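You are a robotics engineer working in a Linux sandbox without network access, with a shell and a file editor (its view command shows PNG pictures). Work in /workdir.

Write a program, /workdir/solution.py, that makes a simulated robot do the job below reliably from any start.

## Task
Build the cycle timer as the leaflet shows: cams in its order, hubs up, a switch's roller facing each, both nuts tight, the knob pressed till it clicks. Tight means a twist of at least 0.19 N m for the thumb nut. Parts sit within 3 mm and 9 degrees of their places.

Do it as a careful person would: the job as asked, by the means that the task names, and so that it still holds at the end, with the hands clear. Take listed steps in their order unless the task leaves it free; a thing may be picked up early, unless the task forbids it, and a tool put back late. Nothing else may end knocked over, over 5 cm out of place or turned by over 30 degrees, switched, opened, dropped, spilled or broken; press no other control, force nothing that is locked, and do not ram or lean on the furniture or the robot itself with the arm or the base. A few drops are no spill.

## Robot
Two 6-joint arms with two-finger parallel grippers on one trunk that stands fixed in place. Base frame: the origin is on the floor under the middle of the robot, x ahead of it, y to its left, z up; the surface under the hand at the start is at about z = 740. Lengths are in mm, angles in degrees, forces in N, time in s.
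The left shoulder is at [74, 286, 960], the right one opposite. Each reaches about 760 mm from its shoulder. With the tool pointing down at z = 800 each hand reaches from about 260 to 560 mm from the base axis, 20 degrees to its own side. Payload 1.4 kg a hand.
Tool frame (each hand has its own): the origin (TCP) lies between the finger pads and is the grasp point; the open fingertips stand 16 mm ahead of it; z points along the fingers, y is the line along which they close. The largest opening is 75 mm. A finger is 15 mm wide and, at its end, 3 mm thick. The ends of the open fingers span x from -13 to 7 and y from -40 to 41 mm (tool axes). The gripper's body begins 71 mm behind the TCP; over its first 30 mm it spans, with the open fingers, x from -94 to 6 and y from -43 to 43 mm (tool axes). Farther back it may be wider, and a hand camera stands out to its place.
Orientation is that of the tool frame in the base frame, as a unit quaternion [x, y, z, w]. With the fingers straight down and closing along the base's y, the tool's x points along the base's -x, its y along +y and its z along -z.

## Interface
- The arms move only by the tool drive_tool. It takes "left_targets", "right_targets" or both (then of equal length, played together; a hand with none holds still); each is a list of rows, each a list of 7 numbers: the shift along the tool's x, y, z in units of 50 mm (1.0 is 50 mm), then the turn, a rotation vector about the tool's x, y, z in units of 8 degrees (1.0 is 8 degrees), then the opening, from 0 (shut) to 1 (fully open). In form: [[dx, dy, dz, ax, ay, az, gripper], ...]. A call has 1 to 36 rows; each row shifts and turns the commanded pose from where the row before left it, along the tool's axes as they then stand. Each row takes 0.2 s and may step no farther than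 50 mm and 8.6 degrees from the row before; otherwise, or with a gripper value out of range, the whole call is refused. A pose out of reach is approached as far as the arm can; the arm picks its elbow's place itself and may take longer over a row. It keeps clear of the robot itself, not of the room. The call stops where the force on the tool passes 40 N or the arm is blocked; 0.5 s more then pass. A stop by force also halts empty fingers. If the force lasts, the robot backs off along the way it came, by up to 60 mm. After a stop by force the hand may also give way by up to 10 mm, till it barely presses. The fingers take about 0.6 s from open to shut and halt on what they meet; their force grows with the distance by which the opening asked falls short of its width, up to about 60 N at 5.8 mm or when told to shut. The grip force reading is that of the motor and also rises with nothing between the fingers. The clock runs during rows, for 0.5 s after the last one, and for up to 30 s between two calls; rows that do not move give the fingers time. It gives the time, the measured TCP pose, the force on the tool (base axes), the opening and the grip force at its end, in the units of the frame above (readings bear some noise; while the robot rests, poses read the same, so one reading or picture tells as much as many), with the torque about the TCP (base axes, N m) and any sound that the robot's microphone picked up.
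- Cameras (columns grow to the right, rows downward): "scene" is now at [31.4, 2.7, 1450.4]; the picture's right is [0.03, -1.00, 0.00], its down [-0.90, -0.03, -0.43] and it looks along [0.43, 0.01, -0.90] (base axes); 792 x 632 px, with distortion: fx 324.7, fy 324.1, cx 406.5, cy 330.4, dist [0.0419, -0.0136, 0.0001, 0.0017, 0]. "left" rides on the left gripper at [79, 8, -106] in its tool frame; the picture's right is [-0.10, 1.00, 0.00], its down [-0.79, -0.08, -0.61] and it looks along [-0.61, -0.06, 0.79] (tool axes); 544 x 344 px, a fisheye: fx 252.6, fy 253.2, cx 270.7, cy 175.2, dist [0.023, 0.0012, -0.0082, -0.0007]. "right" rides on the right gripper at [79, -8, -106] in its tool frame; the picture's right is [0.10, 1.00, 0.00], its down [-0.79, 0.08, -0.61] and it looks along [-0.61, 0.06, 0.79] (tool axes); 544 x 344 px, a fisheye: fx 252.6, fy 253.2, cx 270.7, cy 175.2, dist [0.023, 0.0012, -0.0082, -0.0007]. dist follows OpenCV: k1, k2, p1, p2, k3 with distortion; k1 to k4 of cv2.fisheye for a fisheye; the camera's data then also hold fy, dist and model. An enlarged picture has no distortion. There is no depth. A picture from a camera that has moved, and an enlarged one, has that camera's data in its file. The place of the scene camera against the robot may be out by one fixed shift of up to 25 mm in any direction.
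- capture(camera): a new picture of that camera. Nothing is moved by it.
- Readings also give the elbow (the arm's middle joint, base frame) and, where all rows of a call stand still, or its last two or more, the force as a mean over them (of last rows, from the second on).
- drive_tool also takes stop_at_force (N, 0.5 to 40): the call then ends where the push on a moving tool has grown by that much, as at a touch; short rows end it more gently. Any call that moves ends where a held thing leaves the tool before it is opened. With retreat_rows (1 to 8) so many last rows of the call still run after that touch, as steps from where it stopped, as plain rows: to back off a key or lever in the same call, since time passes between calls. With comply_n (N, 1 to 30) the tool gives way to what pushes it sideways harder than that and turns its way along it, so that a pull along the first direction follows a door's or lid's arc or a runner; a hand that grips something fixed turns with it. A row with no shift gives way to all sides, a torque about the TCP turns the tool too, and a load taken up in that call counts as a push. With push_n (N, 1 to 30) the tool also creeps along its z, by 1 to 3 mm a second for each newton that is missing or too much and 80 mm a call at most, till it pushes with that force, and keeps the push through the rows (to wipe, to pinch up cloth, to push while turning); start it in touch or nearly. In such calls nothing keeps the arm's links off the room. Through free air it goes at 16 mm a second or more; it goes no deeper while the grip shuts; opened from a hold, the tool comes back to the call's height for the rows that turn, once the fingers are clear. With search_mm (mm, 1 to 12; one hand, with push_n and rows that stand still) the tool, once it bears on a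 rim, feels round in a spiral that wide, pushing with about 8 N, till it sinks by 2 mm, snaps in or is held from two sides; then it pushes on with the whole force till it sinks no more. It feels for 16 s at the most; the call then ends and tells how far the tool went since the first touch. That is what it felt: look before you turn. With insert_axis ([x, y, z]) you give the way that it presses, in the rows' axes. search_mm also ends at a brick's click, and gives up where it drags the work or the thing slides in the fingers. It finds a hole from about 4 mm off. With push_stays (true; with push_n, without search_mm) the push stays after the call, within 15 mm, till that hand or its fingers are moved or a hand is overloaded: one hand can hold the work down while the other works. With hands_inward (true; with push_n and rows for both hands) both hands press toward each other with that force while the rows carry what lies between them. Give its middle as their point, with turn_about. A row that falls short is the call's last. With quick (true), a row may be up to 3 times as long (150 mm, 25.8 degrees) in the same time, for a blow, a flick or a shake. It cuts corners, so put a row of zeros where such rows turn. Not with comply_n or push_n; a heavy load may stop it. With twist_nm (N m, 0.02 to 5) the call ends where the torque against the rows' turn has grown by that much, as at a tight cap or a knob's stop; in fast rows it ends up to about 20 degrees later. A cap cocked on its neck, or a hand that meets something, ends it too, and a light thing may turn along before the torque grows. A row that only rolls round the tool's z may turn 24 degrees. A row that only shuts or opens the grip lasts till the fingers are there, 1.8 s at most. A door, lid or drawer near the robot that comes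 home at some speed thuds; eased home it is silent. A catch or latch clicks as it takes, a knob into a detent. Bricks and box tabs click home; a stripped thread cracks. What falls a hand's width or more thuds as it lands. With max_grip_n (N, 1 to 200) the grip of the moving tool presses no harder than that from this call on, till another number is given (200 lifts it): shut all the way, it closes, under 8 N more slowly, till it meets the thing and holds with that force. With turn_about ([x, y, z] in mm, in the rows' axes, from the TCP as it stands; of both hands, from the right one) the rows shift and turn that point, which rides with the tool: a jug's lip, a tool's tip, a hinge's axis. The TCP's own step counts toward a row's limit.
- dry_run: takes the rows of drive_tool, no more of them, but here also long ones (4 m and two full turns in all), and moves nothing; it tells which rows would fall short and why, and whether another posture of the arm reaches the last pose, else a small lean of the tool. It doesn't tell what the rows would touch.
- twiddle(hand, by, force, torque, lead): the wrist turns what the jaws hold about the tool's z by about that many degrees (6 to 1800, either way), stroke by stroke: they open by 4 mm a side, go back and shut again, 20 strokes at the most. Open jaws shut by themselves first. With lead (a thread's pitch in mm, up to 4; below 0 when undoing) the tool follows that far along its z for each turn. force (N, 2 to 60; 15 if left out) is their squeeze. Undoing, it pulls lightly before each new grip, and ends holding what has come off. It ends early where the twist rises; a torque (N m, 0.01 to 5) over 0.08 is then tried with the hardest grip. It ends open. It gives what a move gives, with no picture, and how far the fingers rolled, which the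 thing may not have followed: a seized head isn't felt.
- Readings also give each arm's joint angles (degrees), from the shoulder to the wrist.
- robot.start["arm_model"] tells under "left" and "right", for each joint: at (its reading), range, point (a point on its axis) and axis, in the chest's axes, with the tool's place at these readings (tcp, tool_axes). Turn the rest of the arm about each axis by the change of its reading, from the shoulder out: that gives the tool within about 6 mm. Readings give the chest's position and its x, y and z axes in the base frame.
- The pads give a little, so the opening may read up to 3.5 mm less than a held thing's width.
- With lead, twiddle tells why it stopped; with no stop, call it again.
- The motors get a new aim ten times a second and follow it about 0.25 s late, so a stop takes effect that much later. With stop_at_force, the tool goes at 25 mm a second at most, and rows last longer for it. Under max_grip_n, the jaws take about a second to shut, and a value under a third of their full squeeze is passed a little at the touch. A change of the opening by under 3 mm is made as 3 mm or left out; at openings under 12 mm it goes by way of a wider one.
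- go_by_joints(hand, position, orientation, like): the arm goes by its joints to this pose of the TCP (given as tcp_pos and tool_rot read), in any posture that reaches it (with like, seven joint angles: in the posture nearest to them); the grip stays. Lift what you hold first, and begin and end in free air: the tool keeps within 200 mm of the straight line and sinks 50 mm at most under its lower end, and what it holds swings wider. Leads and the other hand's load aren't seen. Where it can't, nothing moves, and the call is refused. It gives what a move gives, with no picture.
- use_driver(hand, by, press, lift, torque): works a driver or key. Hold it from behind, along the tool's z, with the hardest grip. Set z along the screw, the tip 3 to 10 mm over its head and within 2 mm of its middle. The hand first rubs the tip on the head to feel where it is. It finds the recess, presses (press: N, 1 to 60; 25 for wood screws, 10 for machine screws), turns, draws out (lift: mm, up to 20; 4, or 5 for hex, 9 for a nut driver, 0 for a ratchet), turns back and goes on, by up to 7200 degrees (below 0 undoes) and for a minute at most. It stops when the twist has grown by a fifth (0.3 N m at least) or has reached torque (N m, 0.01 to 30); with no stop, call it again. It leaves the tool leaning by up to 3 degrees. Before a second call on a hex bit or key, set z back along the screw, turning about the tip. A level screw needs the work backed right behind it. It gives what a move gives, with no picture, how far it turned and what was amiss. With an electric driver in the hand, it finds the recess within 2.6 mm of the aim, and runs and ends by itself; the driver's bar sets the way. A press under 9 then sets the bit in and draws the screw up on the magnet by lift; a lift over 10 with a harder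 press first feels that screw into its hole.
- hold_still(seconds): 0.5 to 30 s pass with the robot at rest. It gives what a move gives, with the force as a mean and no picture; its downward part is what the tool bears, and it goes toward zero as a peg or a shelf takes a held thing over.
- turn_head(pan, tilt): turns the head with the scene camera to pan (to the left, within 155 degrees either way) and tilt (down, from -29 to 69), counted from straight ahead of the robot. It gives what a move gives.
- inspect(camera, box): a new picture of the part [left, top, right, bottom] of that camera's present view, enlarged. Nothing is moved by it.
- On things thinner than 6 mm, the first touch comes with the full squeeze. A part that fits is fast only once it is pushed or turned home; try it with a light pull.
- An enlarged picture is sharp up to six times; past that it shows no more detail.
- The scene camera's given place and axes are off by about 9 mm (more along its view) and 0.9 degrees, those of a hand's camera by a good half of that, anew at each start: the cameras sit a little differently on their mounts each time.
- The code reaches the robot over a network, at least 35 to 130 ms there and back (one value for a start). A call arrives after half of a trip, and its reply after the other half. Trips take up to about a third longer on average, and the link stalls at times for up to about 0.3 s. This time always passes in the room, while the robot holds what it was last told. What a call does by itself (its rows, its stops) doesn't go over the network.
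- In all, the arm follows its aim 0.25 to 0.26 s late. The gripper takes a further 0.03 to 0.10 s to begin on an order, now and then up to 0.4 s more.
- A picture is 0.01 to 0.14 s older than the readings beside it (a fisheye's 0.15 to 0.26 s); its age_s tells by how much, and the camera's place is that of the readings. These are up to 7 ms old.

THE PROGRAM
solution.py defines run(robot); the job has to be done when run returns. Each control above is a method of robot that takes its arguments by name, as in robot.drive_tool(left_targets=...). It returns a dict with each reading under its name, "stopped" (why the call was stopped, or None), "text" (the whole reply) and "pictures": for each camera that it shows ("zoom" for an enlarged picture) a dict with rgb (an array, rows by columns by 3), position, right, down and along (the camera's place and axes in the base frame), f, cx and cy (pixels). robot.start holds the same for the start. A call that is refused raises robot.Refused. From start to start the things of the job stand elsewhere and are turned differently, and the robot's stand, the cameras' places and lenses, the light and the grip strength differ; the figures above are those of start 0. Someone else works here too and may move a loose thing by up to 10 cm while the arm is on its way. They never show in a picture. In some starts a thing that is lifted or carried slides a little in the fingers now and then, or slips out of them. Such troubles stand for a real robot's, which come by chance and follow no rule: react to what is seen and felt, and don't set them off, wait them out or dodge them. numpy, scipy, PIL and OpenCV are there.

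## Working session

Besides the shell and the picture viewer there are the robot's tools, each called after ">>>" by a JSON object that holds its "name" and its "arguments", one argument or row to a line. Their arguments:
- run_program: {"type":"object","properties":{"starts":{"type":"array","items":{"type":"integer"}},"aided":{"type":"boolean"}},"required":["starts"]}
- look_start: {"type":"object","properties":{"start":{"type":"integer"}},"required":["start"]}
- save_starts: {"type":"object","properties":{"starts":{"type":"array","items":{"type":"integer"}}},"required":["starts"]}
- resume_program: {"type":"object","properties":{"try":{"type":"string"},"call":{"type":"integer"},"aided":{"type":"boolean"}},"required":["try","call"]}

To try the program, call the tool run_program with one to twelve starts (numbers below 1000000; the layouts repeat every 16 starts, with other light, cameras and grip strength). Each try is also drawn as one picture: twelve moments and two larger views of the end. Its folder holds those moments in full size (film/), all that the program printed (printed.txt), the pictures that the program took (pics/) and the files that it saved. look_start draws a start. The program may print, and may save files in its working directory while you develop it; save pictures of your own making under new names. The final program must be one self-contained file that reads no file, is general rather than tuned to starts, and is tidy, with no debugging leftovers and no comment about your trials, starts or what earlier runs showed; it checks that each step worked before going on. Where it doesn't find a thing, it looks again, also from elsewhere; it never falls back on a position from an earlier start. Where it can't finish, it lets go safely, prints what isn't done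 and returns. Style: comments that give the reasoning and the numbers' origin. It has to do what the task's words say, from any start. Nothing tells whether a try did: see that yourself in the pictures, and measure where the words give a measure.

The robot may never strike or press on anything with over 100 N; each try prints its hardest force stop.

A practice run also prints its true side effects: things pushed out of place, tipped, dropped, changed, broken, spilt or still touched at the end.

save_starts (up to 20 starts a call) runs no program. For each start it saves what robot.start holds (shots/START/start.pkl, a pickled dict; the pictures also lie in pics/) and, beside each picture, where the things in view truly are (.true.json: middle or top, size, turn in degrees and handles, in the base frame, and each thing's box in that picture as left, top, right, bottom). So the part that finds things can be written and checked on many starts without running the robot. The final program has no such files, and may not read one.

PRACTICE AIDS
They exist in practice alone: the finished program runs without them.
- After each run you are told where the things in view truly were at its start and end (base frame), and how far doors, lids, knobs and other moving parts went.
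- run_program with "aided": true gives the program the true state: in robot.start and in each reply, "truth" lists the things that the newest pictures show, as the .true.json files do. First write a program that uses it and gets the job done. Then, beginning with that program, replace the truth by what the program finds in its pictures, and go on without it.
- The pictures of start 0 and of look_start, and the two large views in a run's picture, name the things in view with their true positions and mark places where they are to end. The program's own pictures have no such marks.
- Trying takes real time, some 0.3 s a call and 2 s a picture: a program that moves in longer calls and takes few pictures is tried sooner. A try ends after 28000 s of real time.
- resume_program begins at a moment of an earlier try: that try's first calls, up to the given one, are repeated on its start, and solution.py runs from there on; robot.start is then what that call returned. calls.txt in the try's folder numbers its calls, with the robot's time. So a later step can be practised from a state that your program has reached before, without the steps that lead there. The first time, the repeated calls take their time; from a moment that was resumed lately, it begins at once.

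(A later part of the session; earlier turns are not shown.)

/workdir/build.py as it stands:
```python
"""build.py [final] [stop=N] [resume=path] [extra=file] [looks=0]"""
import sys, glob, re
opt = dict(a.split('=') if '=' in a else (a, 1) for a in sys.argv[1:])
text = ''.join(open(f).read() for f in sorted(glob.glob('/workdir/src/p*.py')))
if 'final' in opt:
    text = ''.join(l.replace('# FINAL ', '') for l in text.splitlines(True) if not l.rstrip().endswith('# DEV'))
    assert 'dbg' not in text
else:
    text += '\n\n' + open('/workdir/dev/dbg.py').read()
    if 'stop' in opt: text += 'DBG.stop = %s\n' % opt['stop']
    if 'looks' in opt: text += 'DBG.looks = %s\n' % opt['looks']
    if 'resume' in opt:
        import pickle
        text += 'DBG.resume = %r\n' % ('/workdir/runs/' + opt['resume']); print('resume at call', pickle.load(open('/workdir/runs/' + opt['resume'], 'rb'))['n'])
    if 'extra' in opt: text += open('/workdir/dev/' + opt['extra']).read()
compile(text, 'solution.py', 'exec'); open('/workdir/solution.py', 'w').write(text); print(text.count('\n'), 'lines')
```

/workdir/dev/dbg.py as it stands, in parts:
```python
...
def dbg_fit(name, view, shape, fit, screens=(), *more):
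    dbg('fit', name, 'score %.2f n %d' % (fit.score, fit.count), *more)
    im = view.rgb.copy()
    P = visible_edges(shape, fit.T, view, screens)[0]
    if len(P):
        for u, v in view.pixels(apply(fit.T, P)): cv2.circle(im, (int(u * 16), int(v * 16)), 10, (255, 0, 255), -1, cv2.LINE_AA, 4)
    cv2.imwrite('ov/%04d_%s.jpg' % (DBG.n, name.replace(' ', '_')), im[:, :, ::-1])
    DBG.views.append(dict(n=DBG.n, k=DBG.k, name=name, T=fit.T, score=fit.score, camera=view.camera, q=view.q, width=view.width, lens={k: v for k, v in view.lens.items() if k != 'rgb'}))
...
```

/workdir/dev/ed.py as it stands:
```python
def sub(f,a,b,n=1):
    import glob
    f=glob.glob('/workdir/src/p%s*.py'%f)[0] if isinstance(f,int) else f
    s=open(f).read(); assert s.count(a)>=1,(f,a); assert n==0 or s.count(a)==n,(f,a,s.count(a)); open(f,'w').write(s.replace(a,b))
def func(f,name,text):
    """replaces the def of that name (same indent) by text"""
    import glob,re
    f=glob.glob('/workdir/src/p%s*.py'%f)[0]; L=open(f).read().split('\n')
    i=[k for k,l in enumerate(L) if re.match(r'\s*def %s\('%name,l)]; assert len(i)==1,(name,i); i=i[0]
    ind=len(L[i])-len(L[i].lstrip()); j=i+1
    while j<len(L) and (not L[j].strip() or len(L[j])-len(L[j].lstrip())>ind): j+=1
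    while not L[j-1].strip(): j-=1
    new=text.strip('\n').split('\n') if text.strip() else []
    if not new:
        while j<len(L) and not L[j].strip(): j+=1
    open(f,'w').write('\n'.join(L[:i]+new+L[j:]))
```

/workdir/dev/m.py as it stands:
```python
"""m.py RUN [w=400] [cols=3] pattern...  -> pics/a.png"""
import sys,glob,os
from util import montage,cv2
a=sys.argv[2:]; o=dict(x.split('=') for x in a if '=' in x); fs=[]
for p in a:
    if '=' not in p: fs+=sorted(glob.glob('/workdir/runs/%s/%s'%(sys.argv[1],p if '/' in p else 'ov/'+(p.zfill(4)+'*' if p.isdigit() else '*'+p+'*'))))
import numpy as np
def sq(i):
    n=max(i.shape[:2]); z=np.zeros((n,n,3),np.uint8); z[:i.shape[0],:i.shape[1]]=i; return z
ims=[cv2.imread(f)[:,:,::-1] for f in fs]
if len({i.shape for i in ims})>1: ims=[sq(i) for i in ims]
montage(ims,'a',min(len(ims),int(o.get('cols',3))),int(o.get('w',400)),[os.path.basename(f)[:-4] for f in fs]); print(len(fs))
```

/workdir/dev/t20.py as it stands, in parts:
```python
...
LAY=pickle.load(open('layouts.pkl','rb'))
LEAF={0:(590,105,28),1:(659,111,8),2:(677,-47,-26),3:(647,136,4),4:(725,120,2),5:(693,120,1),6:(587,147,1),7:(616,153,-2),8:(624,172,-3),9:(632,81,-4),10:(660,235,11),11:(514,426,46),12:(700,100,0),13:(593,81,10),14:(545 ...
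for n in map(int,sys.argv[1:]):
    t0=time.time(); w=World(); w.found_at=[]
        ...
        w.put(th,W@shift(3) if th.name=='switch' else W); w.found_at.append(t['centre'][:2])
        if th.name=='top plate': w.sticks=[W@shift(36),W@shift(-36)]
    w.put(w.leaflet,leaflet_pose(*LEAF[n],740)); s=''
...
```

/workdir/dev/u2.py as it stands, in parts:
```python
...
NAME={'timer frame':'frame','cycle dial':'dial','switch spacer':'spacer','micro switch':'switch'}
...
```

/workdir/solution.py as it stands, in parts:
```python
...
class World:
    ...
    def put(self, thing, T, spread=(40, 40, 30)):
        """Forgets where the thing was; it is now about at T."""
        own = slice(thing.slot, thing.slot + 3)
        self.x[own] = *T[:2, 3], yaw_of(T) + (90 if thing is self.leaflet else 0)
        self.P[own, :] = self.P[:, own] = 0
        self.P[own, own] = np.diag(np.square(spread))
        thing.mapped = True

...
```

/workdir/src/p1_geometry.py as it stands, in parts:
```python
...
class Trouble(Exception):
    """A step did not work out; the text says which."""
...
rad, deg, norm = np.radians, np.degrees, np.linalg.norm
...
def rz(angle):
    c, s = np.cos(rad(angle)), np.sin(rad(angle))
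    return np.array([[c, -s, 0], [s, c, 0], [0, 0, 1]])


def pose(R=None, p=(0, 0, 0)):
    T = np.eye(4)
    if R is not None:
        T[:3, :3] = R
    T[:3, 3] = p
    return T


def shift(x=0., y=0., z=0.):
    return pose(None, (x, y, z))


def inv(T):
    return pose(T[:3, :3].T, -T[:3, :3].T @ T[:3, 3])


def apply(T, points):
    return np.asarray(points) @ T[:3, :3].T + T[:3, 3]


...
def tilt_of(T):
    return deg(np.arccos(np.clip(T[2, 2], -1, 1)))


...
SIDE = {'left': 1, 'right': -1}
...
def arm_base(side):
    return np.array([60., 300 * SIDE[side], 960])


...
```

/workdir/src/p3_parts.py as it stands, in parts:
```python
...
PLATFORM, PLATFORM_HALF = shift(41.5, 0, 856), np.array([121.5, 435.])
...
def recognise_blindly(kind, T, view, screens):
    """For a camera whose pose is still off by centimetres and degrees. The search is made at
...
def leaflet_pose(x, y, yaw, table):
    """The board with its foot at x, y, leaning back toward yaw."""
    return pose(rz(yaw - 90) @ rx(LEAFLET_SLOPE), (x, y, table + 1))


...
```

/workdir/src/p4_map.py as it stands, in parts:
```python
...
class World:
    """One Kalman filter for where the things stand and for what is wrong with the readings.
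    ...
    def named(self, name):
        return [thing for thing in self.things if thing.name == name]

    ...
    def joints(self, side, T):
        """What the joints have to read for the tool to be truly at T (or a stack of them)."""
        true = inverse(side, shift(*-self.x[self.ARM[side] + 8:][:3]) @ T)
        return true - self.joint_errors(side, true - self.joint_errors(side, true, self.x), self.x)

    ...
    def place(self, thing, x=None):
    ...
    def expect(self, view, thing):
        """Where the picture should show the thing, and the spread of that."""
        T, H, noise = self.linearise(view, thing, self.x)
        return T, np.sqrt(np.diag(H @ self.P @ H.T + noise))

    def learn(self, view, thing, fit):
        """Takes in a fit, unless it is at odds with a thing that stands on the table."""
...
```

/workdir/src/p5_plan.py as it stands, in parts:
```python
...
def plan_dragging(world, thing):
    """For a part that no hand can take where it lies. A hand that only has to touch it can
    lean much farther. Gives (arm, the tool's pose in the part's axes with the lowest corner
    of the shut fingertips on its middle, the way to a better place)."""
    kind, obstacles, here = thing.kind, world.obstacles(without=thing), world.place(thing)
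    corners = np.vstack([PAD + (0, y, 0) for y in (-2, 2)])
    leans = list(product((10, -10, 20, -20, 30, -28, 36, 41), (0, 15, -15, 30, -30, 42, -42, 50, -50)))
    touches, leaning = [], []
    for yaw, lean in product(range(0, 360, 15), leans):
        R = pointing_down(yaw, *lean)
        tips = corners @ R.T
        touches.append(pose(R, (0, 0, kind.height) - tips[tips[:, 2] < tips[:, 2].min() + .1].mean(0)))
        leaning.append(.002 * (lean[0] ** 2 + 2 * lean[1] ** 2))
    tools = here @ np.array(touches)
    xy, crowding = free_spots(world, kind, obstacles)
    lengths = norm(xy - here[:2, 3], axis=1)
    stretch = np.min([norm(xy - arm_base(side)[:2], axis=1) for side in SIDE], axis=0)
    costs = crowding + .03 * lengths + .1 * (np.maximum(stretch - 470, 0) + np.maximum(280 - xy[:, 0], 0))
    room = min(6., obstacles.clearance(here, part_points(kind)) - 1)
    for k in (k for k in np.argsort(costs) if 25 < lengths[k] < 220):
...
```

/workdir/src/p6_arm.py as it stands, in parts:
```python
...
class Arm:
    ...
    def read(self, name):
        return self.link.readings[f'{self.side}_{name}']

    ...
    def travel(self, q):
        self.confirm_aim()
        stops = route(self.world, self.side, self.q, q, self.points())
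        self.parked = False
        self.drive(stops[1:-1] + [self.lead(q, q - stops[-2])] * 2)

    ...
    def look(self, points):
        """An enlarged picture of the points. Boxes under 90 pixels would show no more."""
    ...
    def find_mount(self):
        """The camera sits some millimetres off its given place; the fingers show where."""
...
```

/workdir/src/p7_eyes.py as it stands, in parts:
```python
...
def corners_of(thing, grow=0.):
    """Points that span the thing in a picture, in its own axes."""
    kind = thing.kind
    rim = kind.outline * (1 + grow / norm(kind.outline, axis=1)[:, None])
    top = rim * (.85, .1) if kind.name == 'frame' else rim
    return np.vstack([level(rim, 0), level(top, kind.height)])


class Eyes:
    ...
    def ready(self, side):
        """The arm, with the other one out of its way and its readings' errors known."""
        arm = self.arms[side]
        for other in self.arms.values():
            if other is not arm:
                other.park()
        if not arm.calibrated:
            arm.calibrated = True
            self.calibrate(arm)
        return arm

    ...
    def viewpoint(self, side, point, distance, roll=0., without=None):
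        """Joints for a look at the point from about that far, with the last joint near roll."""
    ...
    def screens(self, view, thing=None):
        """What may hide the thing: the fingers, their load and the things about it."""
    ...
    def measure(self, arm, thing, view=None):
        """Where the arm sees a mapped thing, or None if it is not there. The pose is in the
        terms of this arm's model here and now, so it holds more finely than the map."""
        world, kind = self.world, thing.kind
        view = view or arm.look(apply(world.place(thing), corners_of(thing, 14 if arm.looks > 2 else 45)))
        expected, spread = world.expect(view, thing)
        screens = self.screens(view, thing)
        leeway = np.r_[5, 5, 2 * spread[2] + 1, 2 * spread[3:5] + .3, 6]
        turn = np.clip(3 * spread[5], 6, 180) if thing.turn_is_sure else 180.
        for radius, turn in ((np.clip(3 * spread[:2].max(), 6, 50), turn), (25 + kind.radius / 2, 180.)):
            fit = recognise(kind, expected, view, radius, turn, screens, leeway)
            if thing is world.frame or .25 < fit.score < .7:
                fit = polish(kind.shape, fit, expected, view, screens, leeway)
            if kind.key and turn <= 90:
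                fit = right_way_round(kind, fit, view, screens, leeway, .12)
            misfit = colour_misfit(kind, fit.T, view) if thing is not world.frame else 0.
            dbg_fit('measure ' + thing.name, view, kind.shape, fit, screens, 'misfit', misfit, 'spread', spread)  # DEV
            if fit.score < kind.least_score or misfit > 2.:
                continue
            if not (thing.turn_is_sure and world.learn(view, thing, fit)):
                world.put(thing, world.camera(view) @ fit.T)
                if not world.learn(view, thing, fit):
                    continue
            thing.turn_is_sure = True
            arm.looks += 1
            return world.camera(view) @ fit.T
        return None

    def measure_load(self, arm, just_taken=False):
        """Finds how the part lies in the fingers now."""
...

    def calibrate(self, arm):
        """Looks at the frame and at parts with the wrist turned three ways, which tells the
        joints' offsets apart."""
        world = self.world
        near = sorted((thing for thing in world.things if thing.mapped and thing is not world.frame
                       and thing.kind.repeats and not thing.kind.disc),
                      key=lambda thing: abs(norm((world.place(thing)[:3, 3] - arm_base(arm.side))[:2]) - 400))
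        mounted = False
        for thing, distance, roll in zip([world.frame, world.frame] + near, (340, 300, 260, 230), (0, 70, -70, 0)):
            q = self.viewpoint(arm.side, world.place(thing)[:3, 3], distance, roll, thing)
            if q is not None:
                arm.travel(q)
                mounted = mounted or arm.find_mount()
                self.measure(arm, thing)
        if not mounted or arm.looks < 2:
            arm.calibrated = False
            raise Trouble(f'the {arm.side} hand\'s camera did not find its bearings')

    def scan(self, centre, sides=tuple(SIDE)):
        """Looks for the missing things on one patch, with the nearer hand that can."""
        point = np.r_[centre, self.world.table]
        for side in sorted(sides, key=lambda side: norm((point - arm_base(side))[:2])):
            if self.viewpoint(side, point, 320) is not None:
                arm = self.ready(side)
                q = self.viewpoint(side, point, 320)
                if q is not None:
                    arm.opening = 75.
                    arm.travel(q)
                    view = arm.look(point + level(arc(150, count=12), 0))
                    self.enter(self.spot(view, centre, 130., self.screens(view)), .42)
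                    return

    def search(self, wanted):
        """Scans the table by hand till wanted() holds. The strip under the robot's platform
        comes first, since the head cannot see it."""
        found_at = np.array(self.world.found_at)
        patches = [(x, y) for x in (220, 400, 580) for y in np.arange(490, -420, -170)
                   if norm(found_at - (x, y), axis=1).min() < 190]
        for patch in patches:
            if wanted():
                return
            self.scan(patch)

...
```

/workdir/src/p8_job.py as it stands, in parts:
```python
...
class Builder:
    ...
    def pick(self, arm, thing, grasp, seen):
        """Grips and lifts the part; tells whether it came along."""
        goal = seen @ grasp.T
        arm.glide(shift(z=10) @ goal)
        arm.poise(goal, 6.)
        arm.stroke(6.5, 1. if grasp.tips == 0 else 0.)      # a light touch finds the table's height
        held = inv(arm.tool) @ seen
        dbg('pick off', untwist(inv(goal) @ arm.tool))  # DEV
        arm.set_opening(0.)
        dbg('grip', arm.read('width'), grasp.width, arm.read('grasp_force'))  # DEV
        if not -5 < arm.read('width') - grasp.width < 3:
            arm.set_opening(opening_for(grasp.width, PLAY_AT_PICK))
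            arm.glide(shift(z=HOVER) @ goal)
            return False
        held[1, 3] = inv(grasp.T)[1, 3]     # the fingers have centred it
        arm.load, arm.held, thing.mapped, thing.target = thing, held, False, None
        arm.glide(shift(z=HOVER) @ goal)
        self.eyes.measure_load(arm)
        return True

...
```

```bash
cd /workdir/dev; cat > e51.py <<'E'
from ed import *
func(7,'calibrate','''
    def calibrate(self, arm):
        """Looks at the frame and at parts with the wrist turned three ways, which tells the
        joints' offsets apart."""
        world = self.world

        def face(thing, distance, roll):
            q = self.viewpoint(arm.side, world.place(thing)[:3, 3], distance, roll, thing)
            if q is not None:
                arm.travel(q)
            return q is not None
        if not any(face(world.frame, 340, roll) and self.find_bearings(arm) for roll in (0, -45, 45, -90)):
            raise Trouble(f'the {arm.side} hand\\'s camera did not find its bearings')
        near = sorted((thing for thing in world.things if thing.mapped and thing is not world.frame
                       and thing.kind.repeats and not thing.kind.disc),
                      key=lambda thing: abs(norm((world.place(thing)[:3, 3] - arm_base(arm.side))[:2]) - 400))
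        for thing, distance, roll in zip([world.frame] + near, (300, 260, 230), (70, -70, 0)):
            if face(thing, distance, roll):
                self.measure(arm, thing)
        arm.calibrated = True

    def find_bearings(self, arm):
        """An arm's first look is at the frame, which nothing else resembles."""
        world, frame = self.world, self.world.frame
        if not arm.find_mount():
            return False
        view = arm.look(apply(world.place(frame), corners_of(frame, 55)))
        fit = recognise_blindly(frame.kind, world.expect(view, frame)[0], view, self.screens(view, frame))
        dbg_fit('measure frame', view, frame.kind.shape, fit)  # DEV
        return fit.score > .55 and world.learn(view, frame, fit)
''')
sub(7,'''            arm.calibrated = True
            self.calibrate(arm)''','''            self.calibrate(arm)''')
sub(7,'14 if arm.looks > 2 else 45','14 if arm.looks > 1 else 45')
func(7,'search','''
    def search(self, wanted):
        """Scans the table by hand till wanted() holds. What lies under the robot's platform
        or behind its arms comes first, since the head cannot see it."""
        patches = [(x, y) for x in (220, 70, 400, 580) for y in range(660, -661, -165)
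                   if x > 100 or abs(y) > PLATFORM_HALF[1]]
        for patch in patches:
            if not wanted() and norm(np.array(self.world.found_at) - patch, axis=1).min() < 190:
                self.scan(patch)
''')
sub(8,'''        self.eyes.measure_load(arm)
        return True''','''        self.eyes.measure_load(arm, just_taken=True)
        return True''')
sub(5,'''    of the shut fingertips on its middle, the way to a better place)."""''','''    of the shut fingertips on its top, the way to a better place)."""''')
sub(5,'''    touches, leaning = [], []
''','''    # A disc is touched on its near side, which saves reach; the rest are too narrow for that.
    homeward = min((apply(inv(here), arm_base(side))[:2] for side in SIDE), key=norm)
    top = np.r_[kind.disc * .65 * kind.radius * homeward / norm(homeward), kind.height]
    touches, leaning = [], []
''')
sub(5,"pose(R, (0, 0, kind.height) - tips[","pose(R, top - tips[")
E
python3 e51.py; cat > t47.py <<'E'
exec(open('t20.py').read().split('for n in map')[0])
n=2
for extra in (0,10,20,30,40):
  for full in (1,0):
    w=World(); w.found_at=[]
    for t in LAY[n]:
        th=next(x for x in w.named(NAME.get(t['name'],t['name'])) if not x.mapped); W=pose(rz(t['yaw']),[*t['centre'][:2],740])
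        w.put(th,shift(extra)@W if th.name=='dial' else W); w.found_at.append(t['centre'][:2])
        if th.name=='top plate': w.sticks=[W@shift(36),W@shift(-36)]
    w.put(w.leaflet,leaflet_pose(*LEAF[n],740))
    if not full:
        for th in w.things:
            if th.name not in('dial','frame'): th.mapped=False
    try:
        side,touch,way=plan_dragging(w,w.named('dial')[0]); print(extra,full,side,way.round(),round(180-tilt_of(touch)), w.joints(side,w.place(w.named('dial')[0])@touch).round())
    except Trouble: print(extra,full,'none')
E
python3 t47.py
```

```text
0 1 left [-138.    0.] 50 [-11.  79.  41.  10.   5.  45.]
0 0 left [-198.   90.] 46 [ -5.  81.  34.  26. -26.  89.]
10 1 left [-148.    0.] 50 [-11.  85.  29.  16.   5.  45.]
10 0 left [-193.   90.] 53 [ -5.  77.  49.   6. -25.  86.]
20 1 left [-113.   30.] 51 [ -7.  79.  46.   7. -17.  92.]
20 0 left [-188.   90.] 53 [ -4.  81.  40.  11. -25.  86.]
30 1 left [-123.   30.] 51 [ -7.  83.  36.  12. -17.  92.]
30 0 left [-198.   90.] 51 [ -7.  83.  36.  12. -17.  92.]
40 1 none
40 0 none
```

```bash
cd /workdir
python3 build.py looks=0; python3 -c "
import ast,sys
ast.parse(open('/workdir/solution.py').read())"; python3 -m pyflakes solution.py 2>/dev/null | head
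```

```text
2506 lines
```

>>> {"name": "run_program", "arguments": {
  "starts": [33,34,36,43]
}}

```text
start 33: the program ran to its end; ended at 1502 s after 909 calls; force stops 0; side effects: none; picture: runs/022_start33/film.png
truly, at the start (base frame, mm): timer frame middle [456.0, 196.0, 799.0], turned -179.0 degrees; ratchet wheel middle [299.0, 306.0, 744.0], turned -43.0 degrees; switch spacer middle [302.0, 186.0, 744.0], turned -39.0 degrees; blue cam middle [530.0, 443.0, 745.0], turned -15.0 degrees; micro switch middle [465.0, -183.0, 745.0], turned -3.0 degrees; green cam middle [507.0, 31.0, 745.0], turned -60.0 degrees; micro switch middle [315.0, -242.0, 745.0], turned -28.0 degrees; yellow cam middle [429.0, 405.0, 745.0], turned -96.0 degrees; micro switch middle [322.0, -143.0, 745.0], turned 10.0 degrees; red cam middle [384.0, 308.0, 745.0], turned 65.0 degrees; micro switch middle [381.0, -77.0, 745.0], turned 134.0 degrees; white cam middle [539.0, 322.0, 745.0], turned 51.0 degrees; micro switch middle [401.0, 25.0, 745.0], turned -44.0 degrees; top plate middle [588.0, -55.0, 753.0], turned -82.0 degrees; cycle dial middle [363.0, 473.0, 744.0], turned -91.0 degrees; thumb nut middle [606.0, 77.0, 748.0], turned -70.0 degrees
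truly, at the end (base frame, mm): timer frame middle [456.0, 196.0, 799.0], turned -178.0 degrees; ratchet wheel middle [476.0, 197.0, 774.0], turned -177.0 degrees; switch spacer middle [429.0, 196.0, 774.0], turned 2.0 degrees; blue cam middle [476.0, 197.0, 783.0], turned -177.0 degrees; micro switch middle [432.0, 196.0, 816.0], turned -178.0 degrees; green cam middle [476.0, 197.0, 794.0], turned -174.0 degrees; micro switch middle [432.0, 196.0, 827.0], turned -178.0 degrees; yellow cam middle [476.0, 197.0, 805.0], turned -178.0 degrees; micro switch middle [432.0, 196.0, 794.0], turned -178.0 degrees; red cam middle [476.0, 197.0, 816.0], turned -178.0 degrees; micro switch middle [432.0, 196.0, 783.0], turned -178.0 degrees; white cam middle [476.0, 199.0, 827.0], turned -178.0 degrees; micro switch middle [432.0, 196.0, 805.0], turned -178.0 degrees; top plate middle [456.0, 196.0, 835.0], turned -178.0 degrees; cycle dial middle [477.0, 197.0, 841.0], turned -178.0 degrees; thumb nut middle [524.0, 199.0, 845.0], turned -158.0 degrees
The cycle timer is built.
steps left 0 sim 1502 real 5127 cpu 116

start 34: the program ran to its end; ended at 1942 s after 1084 calls; force stops 3, the hardest at 40 N; side effects: none; picture: runs/022_start34/film.png
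truly, at the start (base frame, mm): timer frame middle [514.0, 145.0, 799.0], turned 96.0 degrees; ratchet wheel middle [332.0, 66.0, 744.0], turned 143.0 degrees; switch spacer middle [387.0, 216.0, 744.0], turned -54.0 degrees; blue cam middle [641.0, 323.0, 745.0], turned -126.0 degrees; micro switch middle [465.0, -18.0, 745.0], turned 66.0 degrees; green cam middle [619.0, 75.0, 745.0], turned 31.0 degrees; micro switch middle [285.0, -12.0, 745.0], turned -116.0 degrees; yellow cam middle [611.0, 447.0, 745.0], turned -142.0 degrees; micro switch middle [362.0, -151.0, 745.0], turned -82.0 degrees; red cam middle [685.0, 155.0, 745.0], turned -71.0 degrees; micro switch middle [390.0, -282.0, 745.0], turned -17.0 degrees; white cam middle [585.0, 281.0, 745.0], turned -118.0 degrees; micro switch middle [492.0, -232.0, 745.0], turned 100.0 degrees; top plate middle [561.0, -101.0, 753.0], turned -117.0 degrees; cycle dial middle [762.0, 210.0, 744.0], turned 24.0 degrees; thumb nut middle [408.0, 25.0, 748.0], turned 77.0 degrees
truly, at the end (base frame, mm): timer frame middle [514.0, 145.0, 799.0], turned 96.0 degrees; ratchet wheel middle [516.0, 125.0, 774.0], turned 96.0 degrees; switch spacer middle [511.0, 172.0, 774.0], turned 93.0 degrees; blue cam middle [516.0, 125.0, 783.0], turned 96.0 degrees; micro switch middle [512.0, 169.0, 794.0], turned 96.0 degrees; green cam middle [516.0, 125.0, 794.0], turned 96.0 degrees; micro switch middle [512.0, 169.0, 783.0], turned 96.0 degrees; yellow cam middle [516.0, 125.0, 805.0], turned 97.0 degrees; micro switch middle [511.0, 169.0, 827.0], turned 95.0 degrees; red cam middle [516.0, 125.0, 816.0], turned 96.0 degrees; micro switch middle [512.0, 169.0, 816.0], turned 96.0 degrees; white cam middle [518.0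, 125.0, 827.0], turned 96.0 degrees; micro switch middle [512.0, 169.0, 805.0], turned 96.0 degrees; top plate middle [514.0, 144.0, 835.0], turned 96.0 degrees; cycle dial middle [516.0, 125.0, 841.0], turned 96.0 degrees; thumb nut middle [521.0, 77.0, 845.0], turned 6.0 degrees
The cycle timer is built.
steps left 0 sim 1942 real 5361 cpu 135

start 36: the program ran to its end; ended at 1947 s after 1236 calls; force stops 0; side effects: none; picture: runs/022_start36/film.png
truly, at the start (base frame, mm): timer frame middle [540.0, 174.0, 799.0], turned -93.0 degrees; ratchet wheel middle [439.0, 210.0, 744.0], turned 21.0 degrees; switch spacer middle [335.0, 11.0, 744.0], turned -47.0 degrees; blue cam middle [562.0, 310.0, 745.0], turned -77.0 degrees; micro switch middle [408.0, -73.0, 745.0], turned -114.0 degrees; green cam middle [649.0, 306.0, 745.0], turned -20.0 degrees; micro switch middle [378.0, 90.0, 745.0], turned 27.0 degrees; yellow cam middle [658.0, 377.0, 745.0], turned -83.0 degrees; micro switch middle [538.0, -214.0, 745.0], turned -46.0 degrees; red cam middle [478.0, 349.0, 745.0], turned -40.0 degrees; micro switch middle [337.0, -70.0, 745.0], turned 35.0 degrees; white cam middle [642.0, 135.0, 745.0], turned 96.0 degrees; micro switch middle [478.0, -116.0, 745.0], turned 133.0 degrees; top plate middle [629.0, -40.0, 753.0], turned -89.0 degrees; cycle dial middle [370.0, 515.0, 744.0], turned -106.0 degrees; thumb nut middle [445.0, 117.0, 748.0], turned -180.0 degrees
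truly, at the end (base frame, mm): timer frame middle [540.0, 174.0, 799.0], turned -94.0 degrees; ratchet wheel middle [542.0, 194.0, 774.0], turned -94.0 degrees; switch spacer middle [538.0, 147.0, 774.0], turned -93.0 degrees; blue cam middle [542.0, 194.0, 783.0], turned -94.0 degrees; micro switch middle [538.0, 150.0, 794.0], turned -94.0 degrees; green cam middle [542.0, 194.0, 794.0], turned -94.0 degrees; micro switch middle [539.0, 150.0, 805.0], turned -93.0 degrees; yellow cam middle [542.0, 194.0, 805.0], turned -93.0 degrees; micro switch middle [539.0, 150.0, 827.0], turned -95.0 degrees; red cam middle [542.0, 194.0, 816.0], turned -93.0 degrees; micro switch middle [539.0, 150.0, 783.0], turned -94.0 degrees; white cam middle [540.0, 194.0, 827.0], turned -93.0 degrees; micro switch middle [538.0, 150.0, 816.0], turned -93.0 degrees; top plate middle [540.0, 174.0, 835.0], turned -94.0 degrees; cycle dial middle [541.0, 194.0, 841.0], turned -94.0 degrees; thumb nut middle [545.0, 242.0, 845.0], turned -5.0 degrees
The cycle timer is built.
steps left 0 sim 1947 real 5453 cpu 180

start 43: the program ran to its end; ended at 1617 s after 1010 calls; force stops 0; side effects: none; picture: runs/022_start43/film.png
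truly, at the start (base frame, mm): timer frame middle [376.0, 258.0, 799.0], turned -48.0 degrees; ratchet wheel middle [195.0, 192.0, 744.0], turned -50.0 degrees; switch spacer middle [544.0, 79.0, 744.0], turned -134.0 degrees; blue cam middle [306.0, 403.0, 745.0], turned -173.0 degrees; micro switch middle [405.0, 401.0, 745.0], turned 177.0 degrees; green cam middle [222.0, 385.0, 745.0], turned -102.0 degrees; micro switch middle [374.0, 68.0, 745.0], turned -78.0 degrees; yellow cam middle [280.0, 204.0, 745.0], turned -1.0 degrees; micro switch middle [239.0, 122.0, 745.0], turned 57.0 degrees; red cam middle [495.0, 342.0, 745.0], turned 158.0 degrees; micro switch middle [571.0, -99.0, 745.0], turned 33.0 degrees; white cam middle [210.0, 581.0, 745.0], turned -115.0 degrees; micro switch middle [637.0, 8.0, 745.0], turned 94.0 degrees; top plate middle [613.0, 196.0, 753.0], turned -52.0 degrees; cycle dial middle [169.0, 451.0, 744.0], turned -63.0 degrees; thumb nut middle [336.0, 148.0, 748.0], turned -87.0 degrees
truly, at the end (base frame, mm): timer frame middle [374.0, 256.0, 799.0], turned -49.0 degrees; ratchet wheel middle [361.0, 272.0, 774.0], turned -49.0 degrees; switch spacer middle [392.0, 236.0, 774.0], turned -50.0 degrees; blue cam middle [361.0, 272.0, 783.0], turned -49.0 degrees; micro switch middle [390.0, 239.0, 805.0], turned -49.0 degrees; green cam middle [361.0, 272.0, 794.0], turned -49.0 degrees; micro switch middle [390.0, 239.0, 783.0], turned -50.0 degrees; yellow cam middle [361.0, 272.0, 805.0], turned -49.0 degrees; micro switch middle [390.0, 239.0, 794.0], turned -49.0 degrees; red cam middle [361.0, 272.0, 816.0], turned -49.0 degrees; micro switch middle [390.0, 239.0, 816.0], turned -49.0 degrees; white cam middle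 [360.0, 271.0, 827.0], turned -49.0 degrees; micro switch middle [390.0, 239.0, 827.0], turned -49.0 degrees; top plate middle [374.0, 257.0, 835.0], turned -49.0 degrees; cycle dial middle [169.0, 451.0, 744.0], turned -63.0 degrees; thumb nut middle [336.0, 148.0, 748.0], turned -87.0 degrees
Stopped, because the left arm was stopped: stopped in row 22 (left hand): the held thing left the tool; the commanded pose is now the measured one. Not done: thumb nut, thumb nut, dial, knob.
steps left 4 sim 1617 real 5888 cpu 123
```

```bash
cd /workdir; for s in 33 34 36 43; do echo "== $s"; grep -E "TROUBLE|STOPPED|WIGGLED|TEXT|REFUSED" runs/022_start$s/dbg.txt | cut -c1-170; done
```

```text
== 33
  49   87.6 WIGGLED spacer [ 2.31 -0.72 64.77 -0.44 -0.5  -0.24] depth -1.8
 241  358.5 WIGGLED switch [-0.94  0.37 30.95 -0.3   0.3   0.13] depth 2.0
 254  375.3 WIGGLED switch [-0.01  0.38 31.12 -0.24 -0.08 -0.12] depth 1.9
 355  529.1 WIGGLED switch [-2.56  0.51 12.94  0.17  0.33  0.05] depth 9.1
 436  654.3 WIGGLED switch [-0.53 -0.03  9.08  0.11  0.37 -0.07] depth 1.9
 455  677.5 WIGGLED switch [-0.23  0.93  9.02 -0.08 -0.1   0.05] depth 2.0
 567  844.2 WIGGLED thumb nut [ 0.02 -1.62  7.22  0.31  0.31 -0.04] depth 3.5
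 817 1380.6 WIGGLED dial [-1.83  0.15 23.44  0.38  0.38  0.04] depth -2.3
 833 1400.0 WIGGLED dial [-0.97  0.21 23.24  0.43  0.69 -0.25] depth -2.1
 843 1412.9 WIGGLED dial [-2.36  0.52 23.57  0.07  0.8  -0.14] depth -2.5
 902 1490.7 TEXT drive_tool heard: snap
== 34
 180  278.3 WIGGLED switch [ 0.93  0.56 33.14  0.76 -0.29 -0.01] depth 10.9
 667 1147.1 TEXT drive_tool left hand out of reach, approached as far as the arm can: row 1 (row 1: the arm can't take that pose from this posture; short by 0.0 mm and 3.
 903 1633.0 STOPPED drive_tool stopped in row 8 (left hand): the force on the tool passed its limit at 40 N (the readings are from after the stop); the commanded pose is 
 928 1681.4 STOPPED drive_tool stopped in row 8 (left hand): the force on the tool passed its limit at 40 N (the readings are from after the stop); the commanded pose is 
 966 1755.5 STOPPED drive_tool stopped in row 8 (left hand): the force on the tool passed its limit at 40 N (the readings are from after the stop); the commanded pose is 
 967 1756.9 TROUBLE the dial could not be picked up
1077 1930.0 TEXT drive_tool heard: snap
== 36
  87  135.5 STOPPED go_by_joints stopped (left hand): the held thing left the tool; the commanded pose is now the measured one | time: 135.5 left_tcp_pos: [338.5, -72.3, 
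  88  140.1 TROUBLE the switch slipped out of the fingers
 101  160.6 TROUBLE the switch is not on its seat
 519  774.9 STOPPED drive_tool stopped in row 12 (right hand): the held thing left the tool; the commanded pose is now the measured one | time: 774.9 left_tcp_pos: [37.3,
 519  774.9 TROUBLE the right arm was stopped: stopped in row 12 (right hand): the held thing left the tool; the commanded pose is now the measured one
 632  951.8 STOPPED drive_tool stopped in row 19 (left hand): the held thing left the tool; the commanded pose is now the measured one | time: 951.8 left_tcp_pos: [540.0,
 632  951.8 TROUBLE the left arm was stopped: stopped in row 19 (left hand): the held thing left the tool; the commanded pose is now the measured one
 644  971.9 TROUBLE the top plate is not on its seat
 769 1122.8 TROUBLE the top plate could not be picked up
 954 1423.1 TROUBLE the thumb nut was lost from sight
 957 1426.7 TROUBLE a pose is out of the left arm's reach
1229 1934.7 TEXT drive_tool heard: snap
== 43
 601 1022.4 STOPPED drive_tool stopped in row 20 (left hand): the held thing left the tool; the commanded pose is now the measured one | time: 1022.4 left_tcp_pos: [434.1
 601 1022.4 TROUBLE the left arm was stopped: stopped in row 20 (left hand): the held thing left the tool; the commanded pose is now the measured one
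 662 1115.7 TROUBLE a thumb nut did not come tight
 720 1187.8 TROUBLE a thumb nut did not come tight
 778 1258.6 TROUBLE a thumb nut did not come tight
 835 1327.7 TROUBLE a thumb nut did not come tight
 893 1410.1 TROUBLE a thumb nut did not come tight
 951 1525.5 TROUBLE a thumb nut did not come tight
1004 1606.5 STOPPED drive_tool stopped in row 22 (left hand): the held thing left the tool; the commanded pose is now the measured one | time: 1606.5 left_tcp_pos: [429.3
1004 1606.5 TROUBLE the left arm was stopped: stopped in row 22 (left hand): the held thing left the tool; the commanded pose is now the measured one
```

View /workdir/runs/022_start33/film.png

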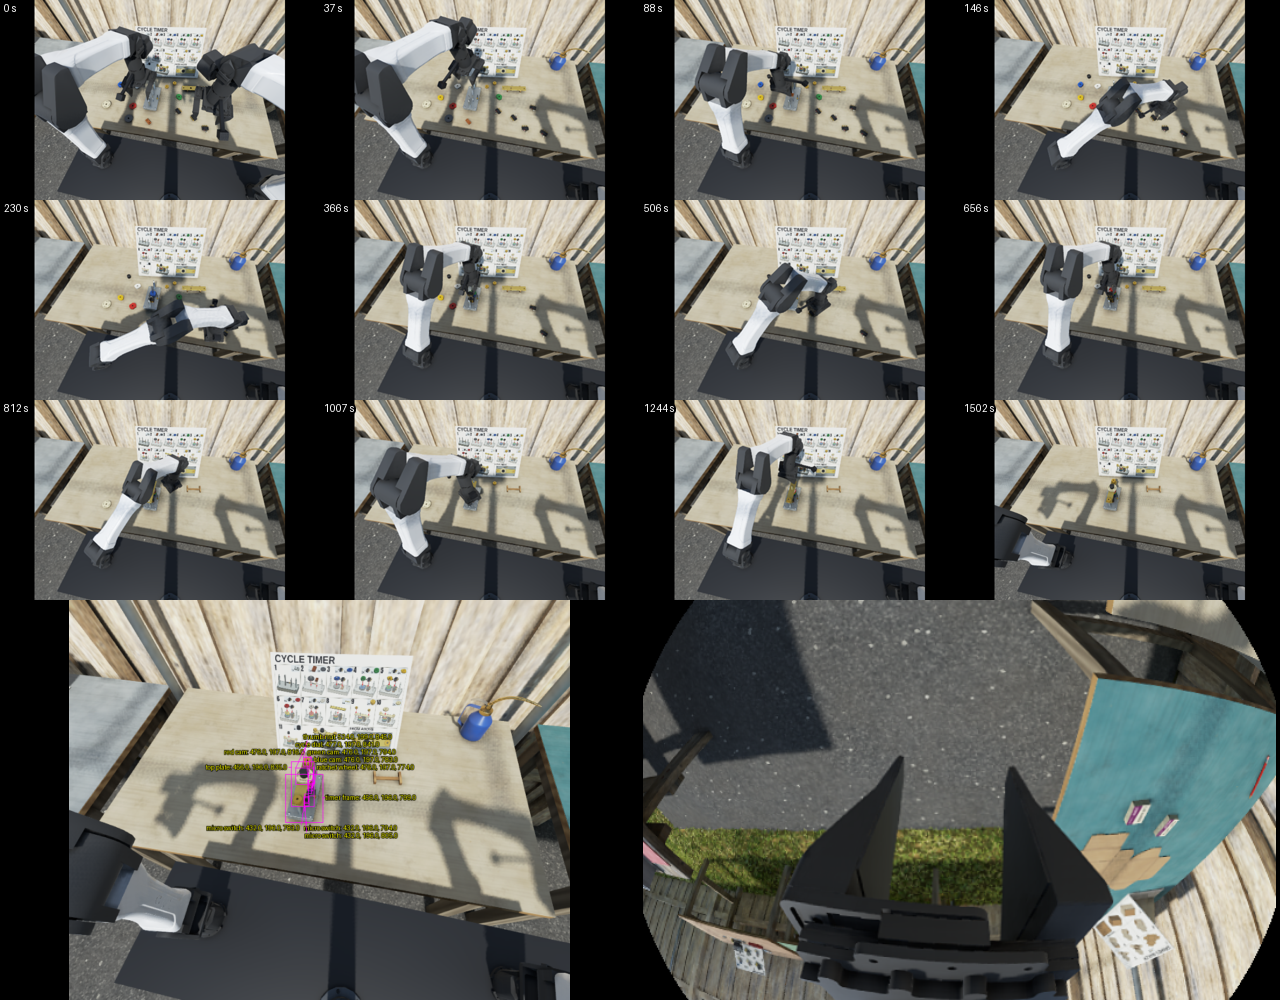

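```bash
cd /workdir; awk '$1>=575 && $1<=640' runs/022_start43/dbg.txt | grep -v -E "settle|route|learn" | cut -c1-175 | head -70
```

```text
 575  939.5 fit measure frame score 0.76 n 408 misfit 0.00 spread [1.17 1.33 1.1  0.25 0.25 0.25]
 575  939.5 fit seat thumb nut score 0.85 n 211 [-0.05 -0.05  1.54  0.33 -0.77  0.2 ] [0.85 0.85 0.85 0.85 0.16 0.15 0.15 0.17]
 577  948.9 turned 225.00 [-0.56 -0.61 -1.69 -0.09 -0.23 -1.02] [-0.08, -0.17, 0.12]
 581  958.7 fit measure frame score 0.76 n 456 misfit 0.00 spread [1.18 1.33 1.1  0.25 0.25 0.25]
 581  958.7 fit seat thumb nut score 0.85 n 212 [-0.02 -0.01  1.62  0.33 -0.67  0.08] [0.85 0.85 0.85 0.85 0.16 0.17 0.18 0.18]
 583  968.2 turned 225.00 [-0.7  -0.05 -0.91 -0.15 -0.13 -1.25] [-0.07, -0.13, 0.18]
 587  977.5 fit measure frame score 0.75 n 464 misfit 0.00 spread [1.18 1.32 1.1  0.25 0.25 0.25]
 587  977.5 fit seat thumb nut score 0.86 n 212 [ 0.15 -0.04  1.57  0.42 -0.45  0.03] [0.86 0.86 0.86 0.86 0.14 0.15 0.2  0.19]
 589  987.1 turned 225.00 [-0.74 -0.23 -1.17  0.05 -0.1  -1.02] [-0.09, -0.2, 0.18]
 593  996.4 fit measure frame score 0.79 n 469 misfit 0.00 spread [1.18 1.32 1.1  0.25 0.25 0.25]
 593  996.4 fit seat thumb nut score 0.87 n 211 [ 0.02  0.04  1.67  0.36 -0.82  0.  ] [0.87 0.87 0.87 0.87 0.18 0.14 0.18 0.18]
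 595 1005.8 turned 225.00 [-0.13 -0.63 -1.57 -0.3  -0.23 -1.27] [-0.05, -0.03, 0.22]
 599 1015.1 fit measure frame score 0.76 n 467 misfit 0.00 spread [1.18 1.33 1.11 0.25 0.25 0.25]
 599 1015.1 fit seat thumb nut score 0.86 n 212 [ 0.26 -0.24  1.3   0.65 -0.02 -0.07] [0.86 0.86 0.86 0.12 0.11 0.16 0.16 0.25]
 601 1022.4 STOPPED drive_tool stopped in row 20 (left hand): the held thing left the tool; the commanded pose is now the measured one | time: 1022.4 left_tcp_pos: [434.1, 192
 601 1022.4 TROUBLE the left arm was stopped: stopped in row 20 (left hand): the held thing left the tool; the commanded pose is now the measured one
 606 1027.0 fit measure frame score 0.85 n 165 misfit 0.00 spread [1.24 1.27 0.82 0.25 0.25 0.25]
 606 1027.0 fit seat thumb nut score 0.81 n 211 [ 0.04 -0.24  0.6   0.42  0.05  0.03] [0.8  0.8  0.81 0.81 0.09 0.1  0.17 0.17]
 606 1027.0 turning left 580.00 355.00 [  0. 168.   0.]
 609 1033.0 fit measure frame score 0.77 n 580 misfit 0.00 spread [1.23 1.37 1.1  0.25 0.25 0.25]
 609 1033.0 fit seat thumb nut score 0.87 n 212 [ 0.32 -0.24  1.11  0.69  0.21 -0.  ] [0.86 0.86 0.87 0.87 0.09 0.08 0.1  0.24]
 612 1038.8 turned 22.00 [-0.06  0.17 -0.11  0.16 -0.27 -0.64] [-0.01, -0.08, 0.1]
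 613 1040.5 turned 44.00 [-0.63 -0.51 -0.3  -0.12 -0.13 -1.49] [0.07, 0.12, 0.25]
 617 1044.8 fit measure frame score 0.76 n 482 misfit 0.00 spread [1.17 1.32 1.09 0.25 0.25 0.25]
 617 1044.8 fit seat thumb nut score 0.86 n 211 [ 0.37 -0.29  1.21  0.79  0.31 -0.06] [0.86 0.86 0.86 0.11 0.13 0.13 0.13 0.2 ]
 619 1048.5 turned 22.00 [-1.78  0.13 -1.45 -0.15  0.   -0.84] [-0.05, -0.12, 0.12]
 620 1050.2 turned 44.00 [-3.11 -0.34 -1.31 -0.02 -0.41 -1.77] [-0.03, -0.11, 0.21]
 624 1054.5 fit measure frame score 0.77 n 465 misfit 0.00 spread [1.17 1.32 1.1  0.25 0.25 0.25]
 624 1054.5 fit seat thumb nut score 0.86 n 211 [ 0.36 -0.37  1.13  0.71  0.19 -0.12] [0.86 0.86 0.86 0.11 0.12 0.12 0.12 0.17]
 626 1058.2 turned 22.00 [-2.39 -0.14 -1.74  0.04 -0.27 -0.98] [-0.02, -0.12, 0.11]
 627 1059.9 turned 44.00 [-3.12 -0.12 -1.45  0.25 -0.41 -1.77] [0.08, 0.03, 0.25]
 631 1064.6 fit measure frame score 0.77 n 474 misfit 0.00 spread [1.18 1.33 1.1  0.25 0.25 0.25]
 631 1064.6 fit seat thumb nut score 0.86 n 211 [ 0.35 -0.37  1.08  0.81  0.22 -0.06] [0.86 0.86 0.86 0.11 0.12 0.12 0.12 0.18]
 633 1068.3 turned 22.00 [-2.11 -0.14 -2.48  0.04 -0.32 -0.97] [-0.02, -0.05, 0.17]
 637 1072.1 fit measure frame score 0.79 n 506 misfit 0.00 spread [1.17 1.32 1.1  0.25 0.25 0.25]
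 637 1072.1 fit seat thumb nut score 0.84 n 211 [ 0.28 -0.29  1.21  0.7  -0.04 -0.06] [0.84 0.84 0.84 0.16 0.14 0.14 0.12 0.25]
 639 1075.9 turned 22.00 [-2.34 -0.27 -1.94 -0.12 -0.51 -1.02] [-0.06, -0.18, 0.11]
 640 1077.6 turned 44.00 [-2.8  -0.16 -1.85 -0.05 -0.4  -1.95] [0.09, 0.04, 0.2]
```

```bash
cd /workdir; for s in 43 33 34 36; do echo "== $s"; grep -E "fit seat|STEP 13" runs/022_start$s/dbg.txt | python3 -c "
import sys,re
o=''
for l in sys.stdin:
    m=re.search(r'(\d+) .*fit seat (.*) score (\S+) n \d+ \[(.*?)\]',l)
    if m: o+='%s:%s %.1f, '%(m[1],m[2][:3],float(m[4].split()[2]))
print(o[:800])"; done; cd dev; python3 m.py 022_start43 cols=3 w=520 0575_measure 0575_seat 0606_seat
```

```text
== 43
74:spa 0.2, 115:rat 0.9, 148:swi 0.5, 178:blu 0.5, 202:swi 0.4, 226:gre 1.1, 270:swi 0.3, 297:yel 0.9, 365:swi 0.2, 392:red 1.6, 434:swi 0.4, 458:whi 1.3, 485:top 0.2, 511:thu 5.1, 514:thu 7.4, 521:thu 6.8, 527:thu 6.1, 533:thu 5.5, 539:thu 4.9, 545:thu 4.2, 551:thu 3.5, 557:thu 3.2, 563:thu 2.5, 569:thu 1.5, 575:thu 1.5, 581:thu 1.6, 587:thu 1.6, 593:thu 1.7, 599:thu 1.3, 606:thu 0.6, 609:thu 1.1, 617:thu 1.2, 624:thu 1.1, 631:thu 1.1, 637:thu 1.2, 644:thu 1.2, 650:thu 1.2, 656:thu 1.4, 662:thu 1.6, 667:thu 0.9, 670:thu 1.2, 677:thu 1.1, 683:thu 1.1, 689:thu 1.1, 695:thu 1.1, 702:thu 1.1, 708:thu 1.1, 714:thu 1.2, 720:thu 1.1, 726:thu -1.0, 729:thu 1.1, 736:thu 1.2, 742:thu 1.1, 748:thu 1.1, 754:thu 1.1, 760:thu 1.1, 766:thu 1.2, 772:thu 1.1, 778:thu 1.1, 783:thu -1.0, 786:thu 1.1, 793:th
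== 33
63:spa 0.3, 90:rat 0.3, 117:swi -0.6, 144:blu 0.8, 171:swi -0.1, 201:gre 0.6, 274:swi -0.6, 298:yel 1.9, 359:swi -0.5, 389:red 0.8, 469:swi -0.2, 493:whi 0.7, 538:top -0.5, 580:thu 6.0, 583:thu 6.2, 590:thu 5.5, 596:thu 5.2, 602:thu 4.5, 608:thu 3.6, 614:thu 2.7, 620:thu 2.9, 626:thu 1.5, 632:thu 0.9, 648:thu 0.2, 660:thu -0.2, 704:thu 6.1, 707:thu 6.5, 714:thu 5.7, 720:thu 5.1, 726:thu 4.5, 732:thu 3.7, 738:thu 3.2, 744:thu 2.6, 750:thu 2.0, 756:thu 1.4, 762:thu 0.7, 775:thu 0.4, 857:dia 1.3, 892:kno 3.0, 895:kno 2.2, 907:kno 1.5, 
== 34
50:spa 1.1, 74:rat 1.0, 101:swi -0.3, 148:blu -0.1, 184:swi -0.3, 231:gre -0.1, 292:swi -0.3, 322:yel 0.2, 370:swi -0.3, 411:red 0.8, 453:swi -0.2, 494:whi 0.1, 545:top -0.9, 574:thu 5.2, 577:thu 5.8, 584:thu 5.3, 590:thu 4.7, 596:thu 4.0, 602:thu 3.4, 608:thu 2.8, 614:thu 2.2, 620:thu 1.6, 626:thu 0.9, 642:thu 0.3, 654:thu -0.0, 705:thu 4.8, 708:thu 6.2, 715:thu 5.7, 721:thu 5.3, 727:thu 4.8, 733:thu 4.3, 739:thu 3.9, 745:thu 3.5, 751:thu 3.0, 757:thu 2.5, 763:thu 2.0, 769:thu 1.7, 775:thu 1.2, 781:thu 0.8, 794:thu 0.4, 803:thu 0.2, 1029:dia 0.8, 1067:kno 2.0, 1070:kno 2.3, 1082:kno 1.4, 
== 36
53:spa 0.4, 77:rat 0.8, 92:swi 0.8, 95:swi 9.9, 98:swi 1.0, 101:swi 2.5, 149:swi -0.0, 176:blu 0.4, 206:swi -0.1, 236:gre 0.5, 272:swi 0.7, 310:yel 0.3, 375:swi -0.0, 417:red 1.1, 468:swi -0.4, 506:whi 0.2, 635:top 11.9, 638:top 8.4, 641:top 2.0, 644:top 10.3, 885:top -1.0, 914:thu 5.0, 917:thu 6.5, 924:thu 5.7, 930:thu 5.3, 936:thu 4.9, 942:thu 4.5, 948:thu 4.4, 954:thu 4.1, 961:thu 4.4, 964:thu 3.6, 971:thu 3.4, 977:thu 3.1, 983:thu 2.6, 989:thu 2.3, 995:thu 1.9, 1001:thu 1.5, 1007:thu 1.0, 1019:thu 0.6, 1028:thu 0.5, 1076:thu 6.1, 1079:thu 5.8, 1086:thu 6.4, 1092:thu 4.7, 1098:thu 4.0, 1104:thu 4.6, 1110:thu 3.5, 1116:thu 2.1, 1122:thu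 2.0, 1128:thu 1.0, 1144:thu 0.4, 1156:thu 0.0, 1197:dia 0.6, 1220:kno 2.5, 1223:kno 3.1, 1234:kno 1.9, 
3
```

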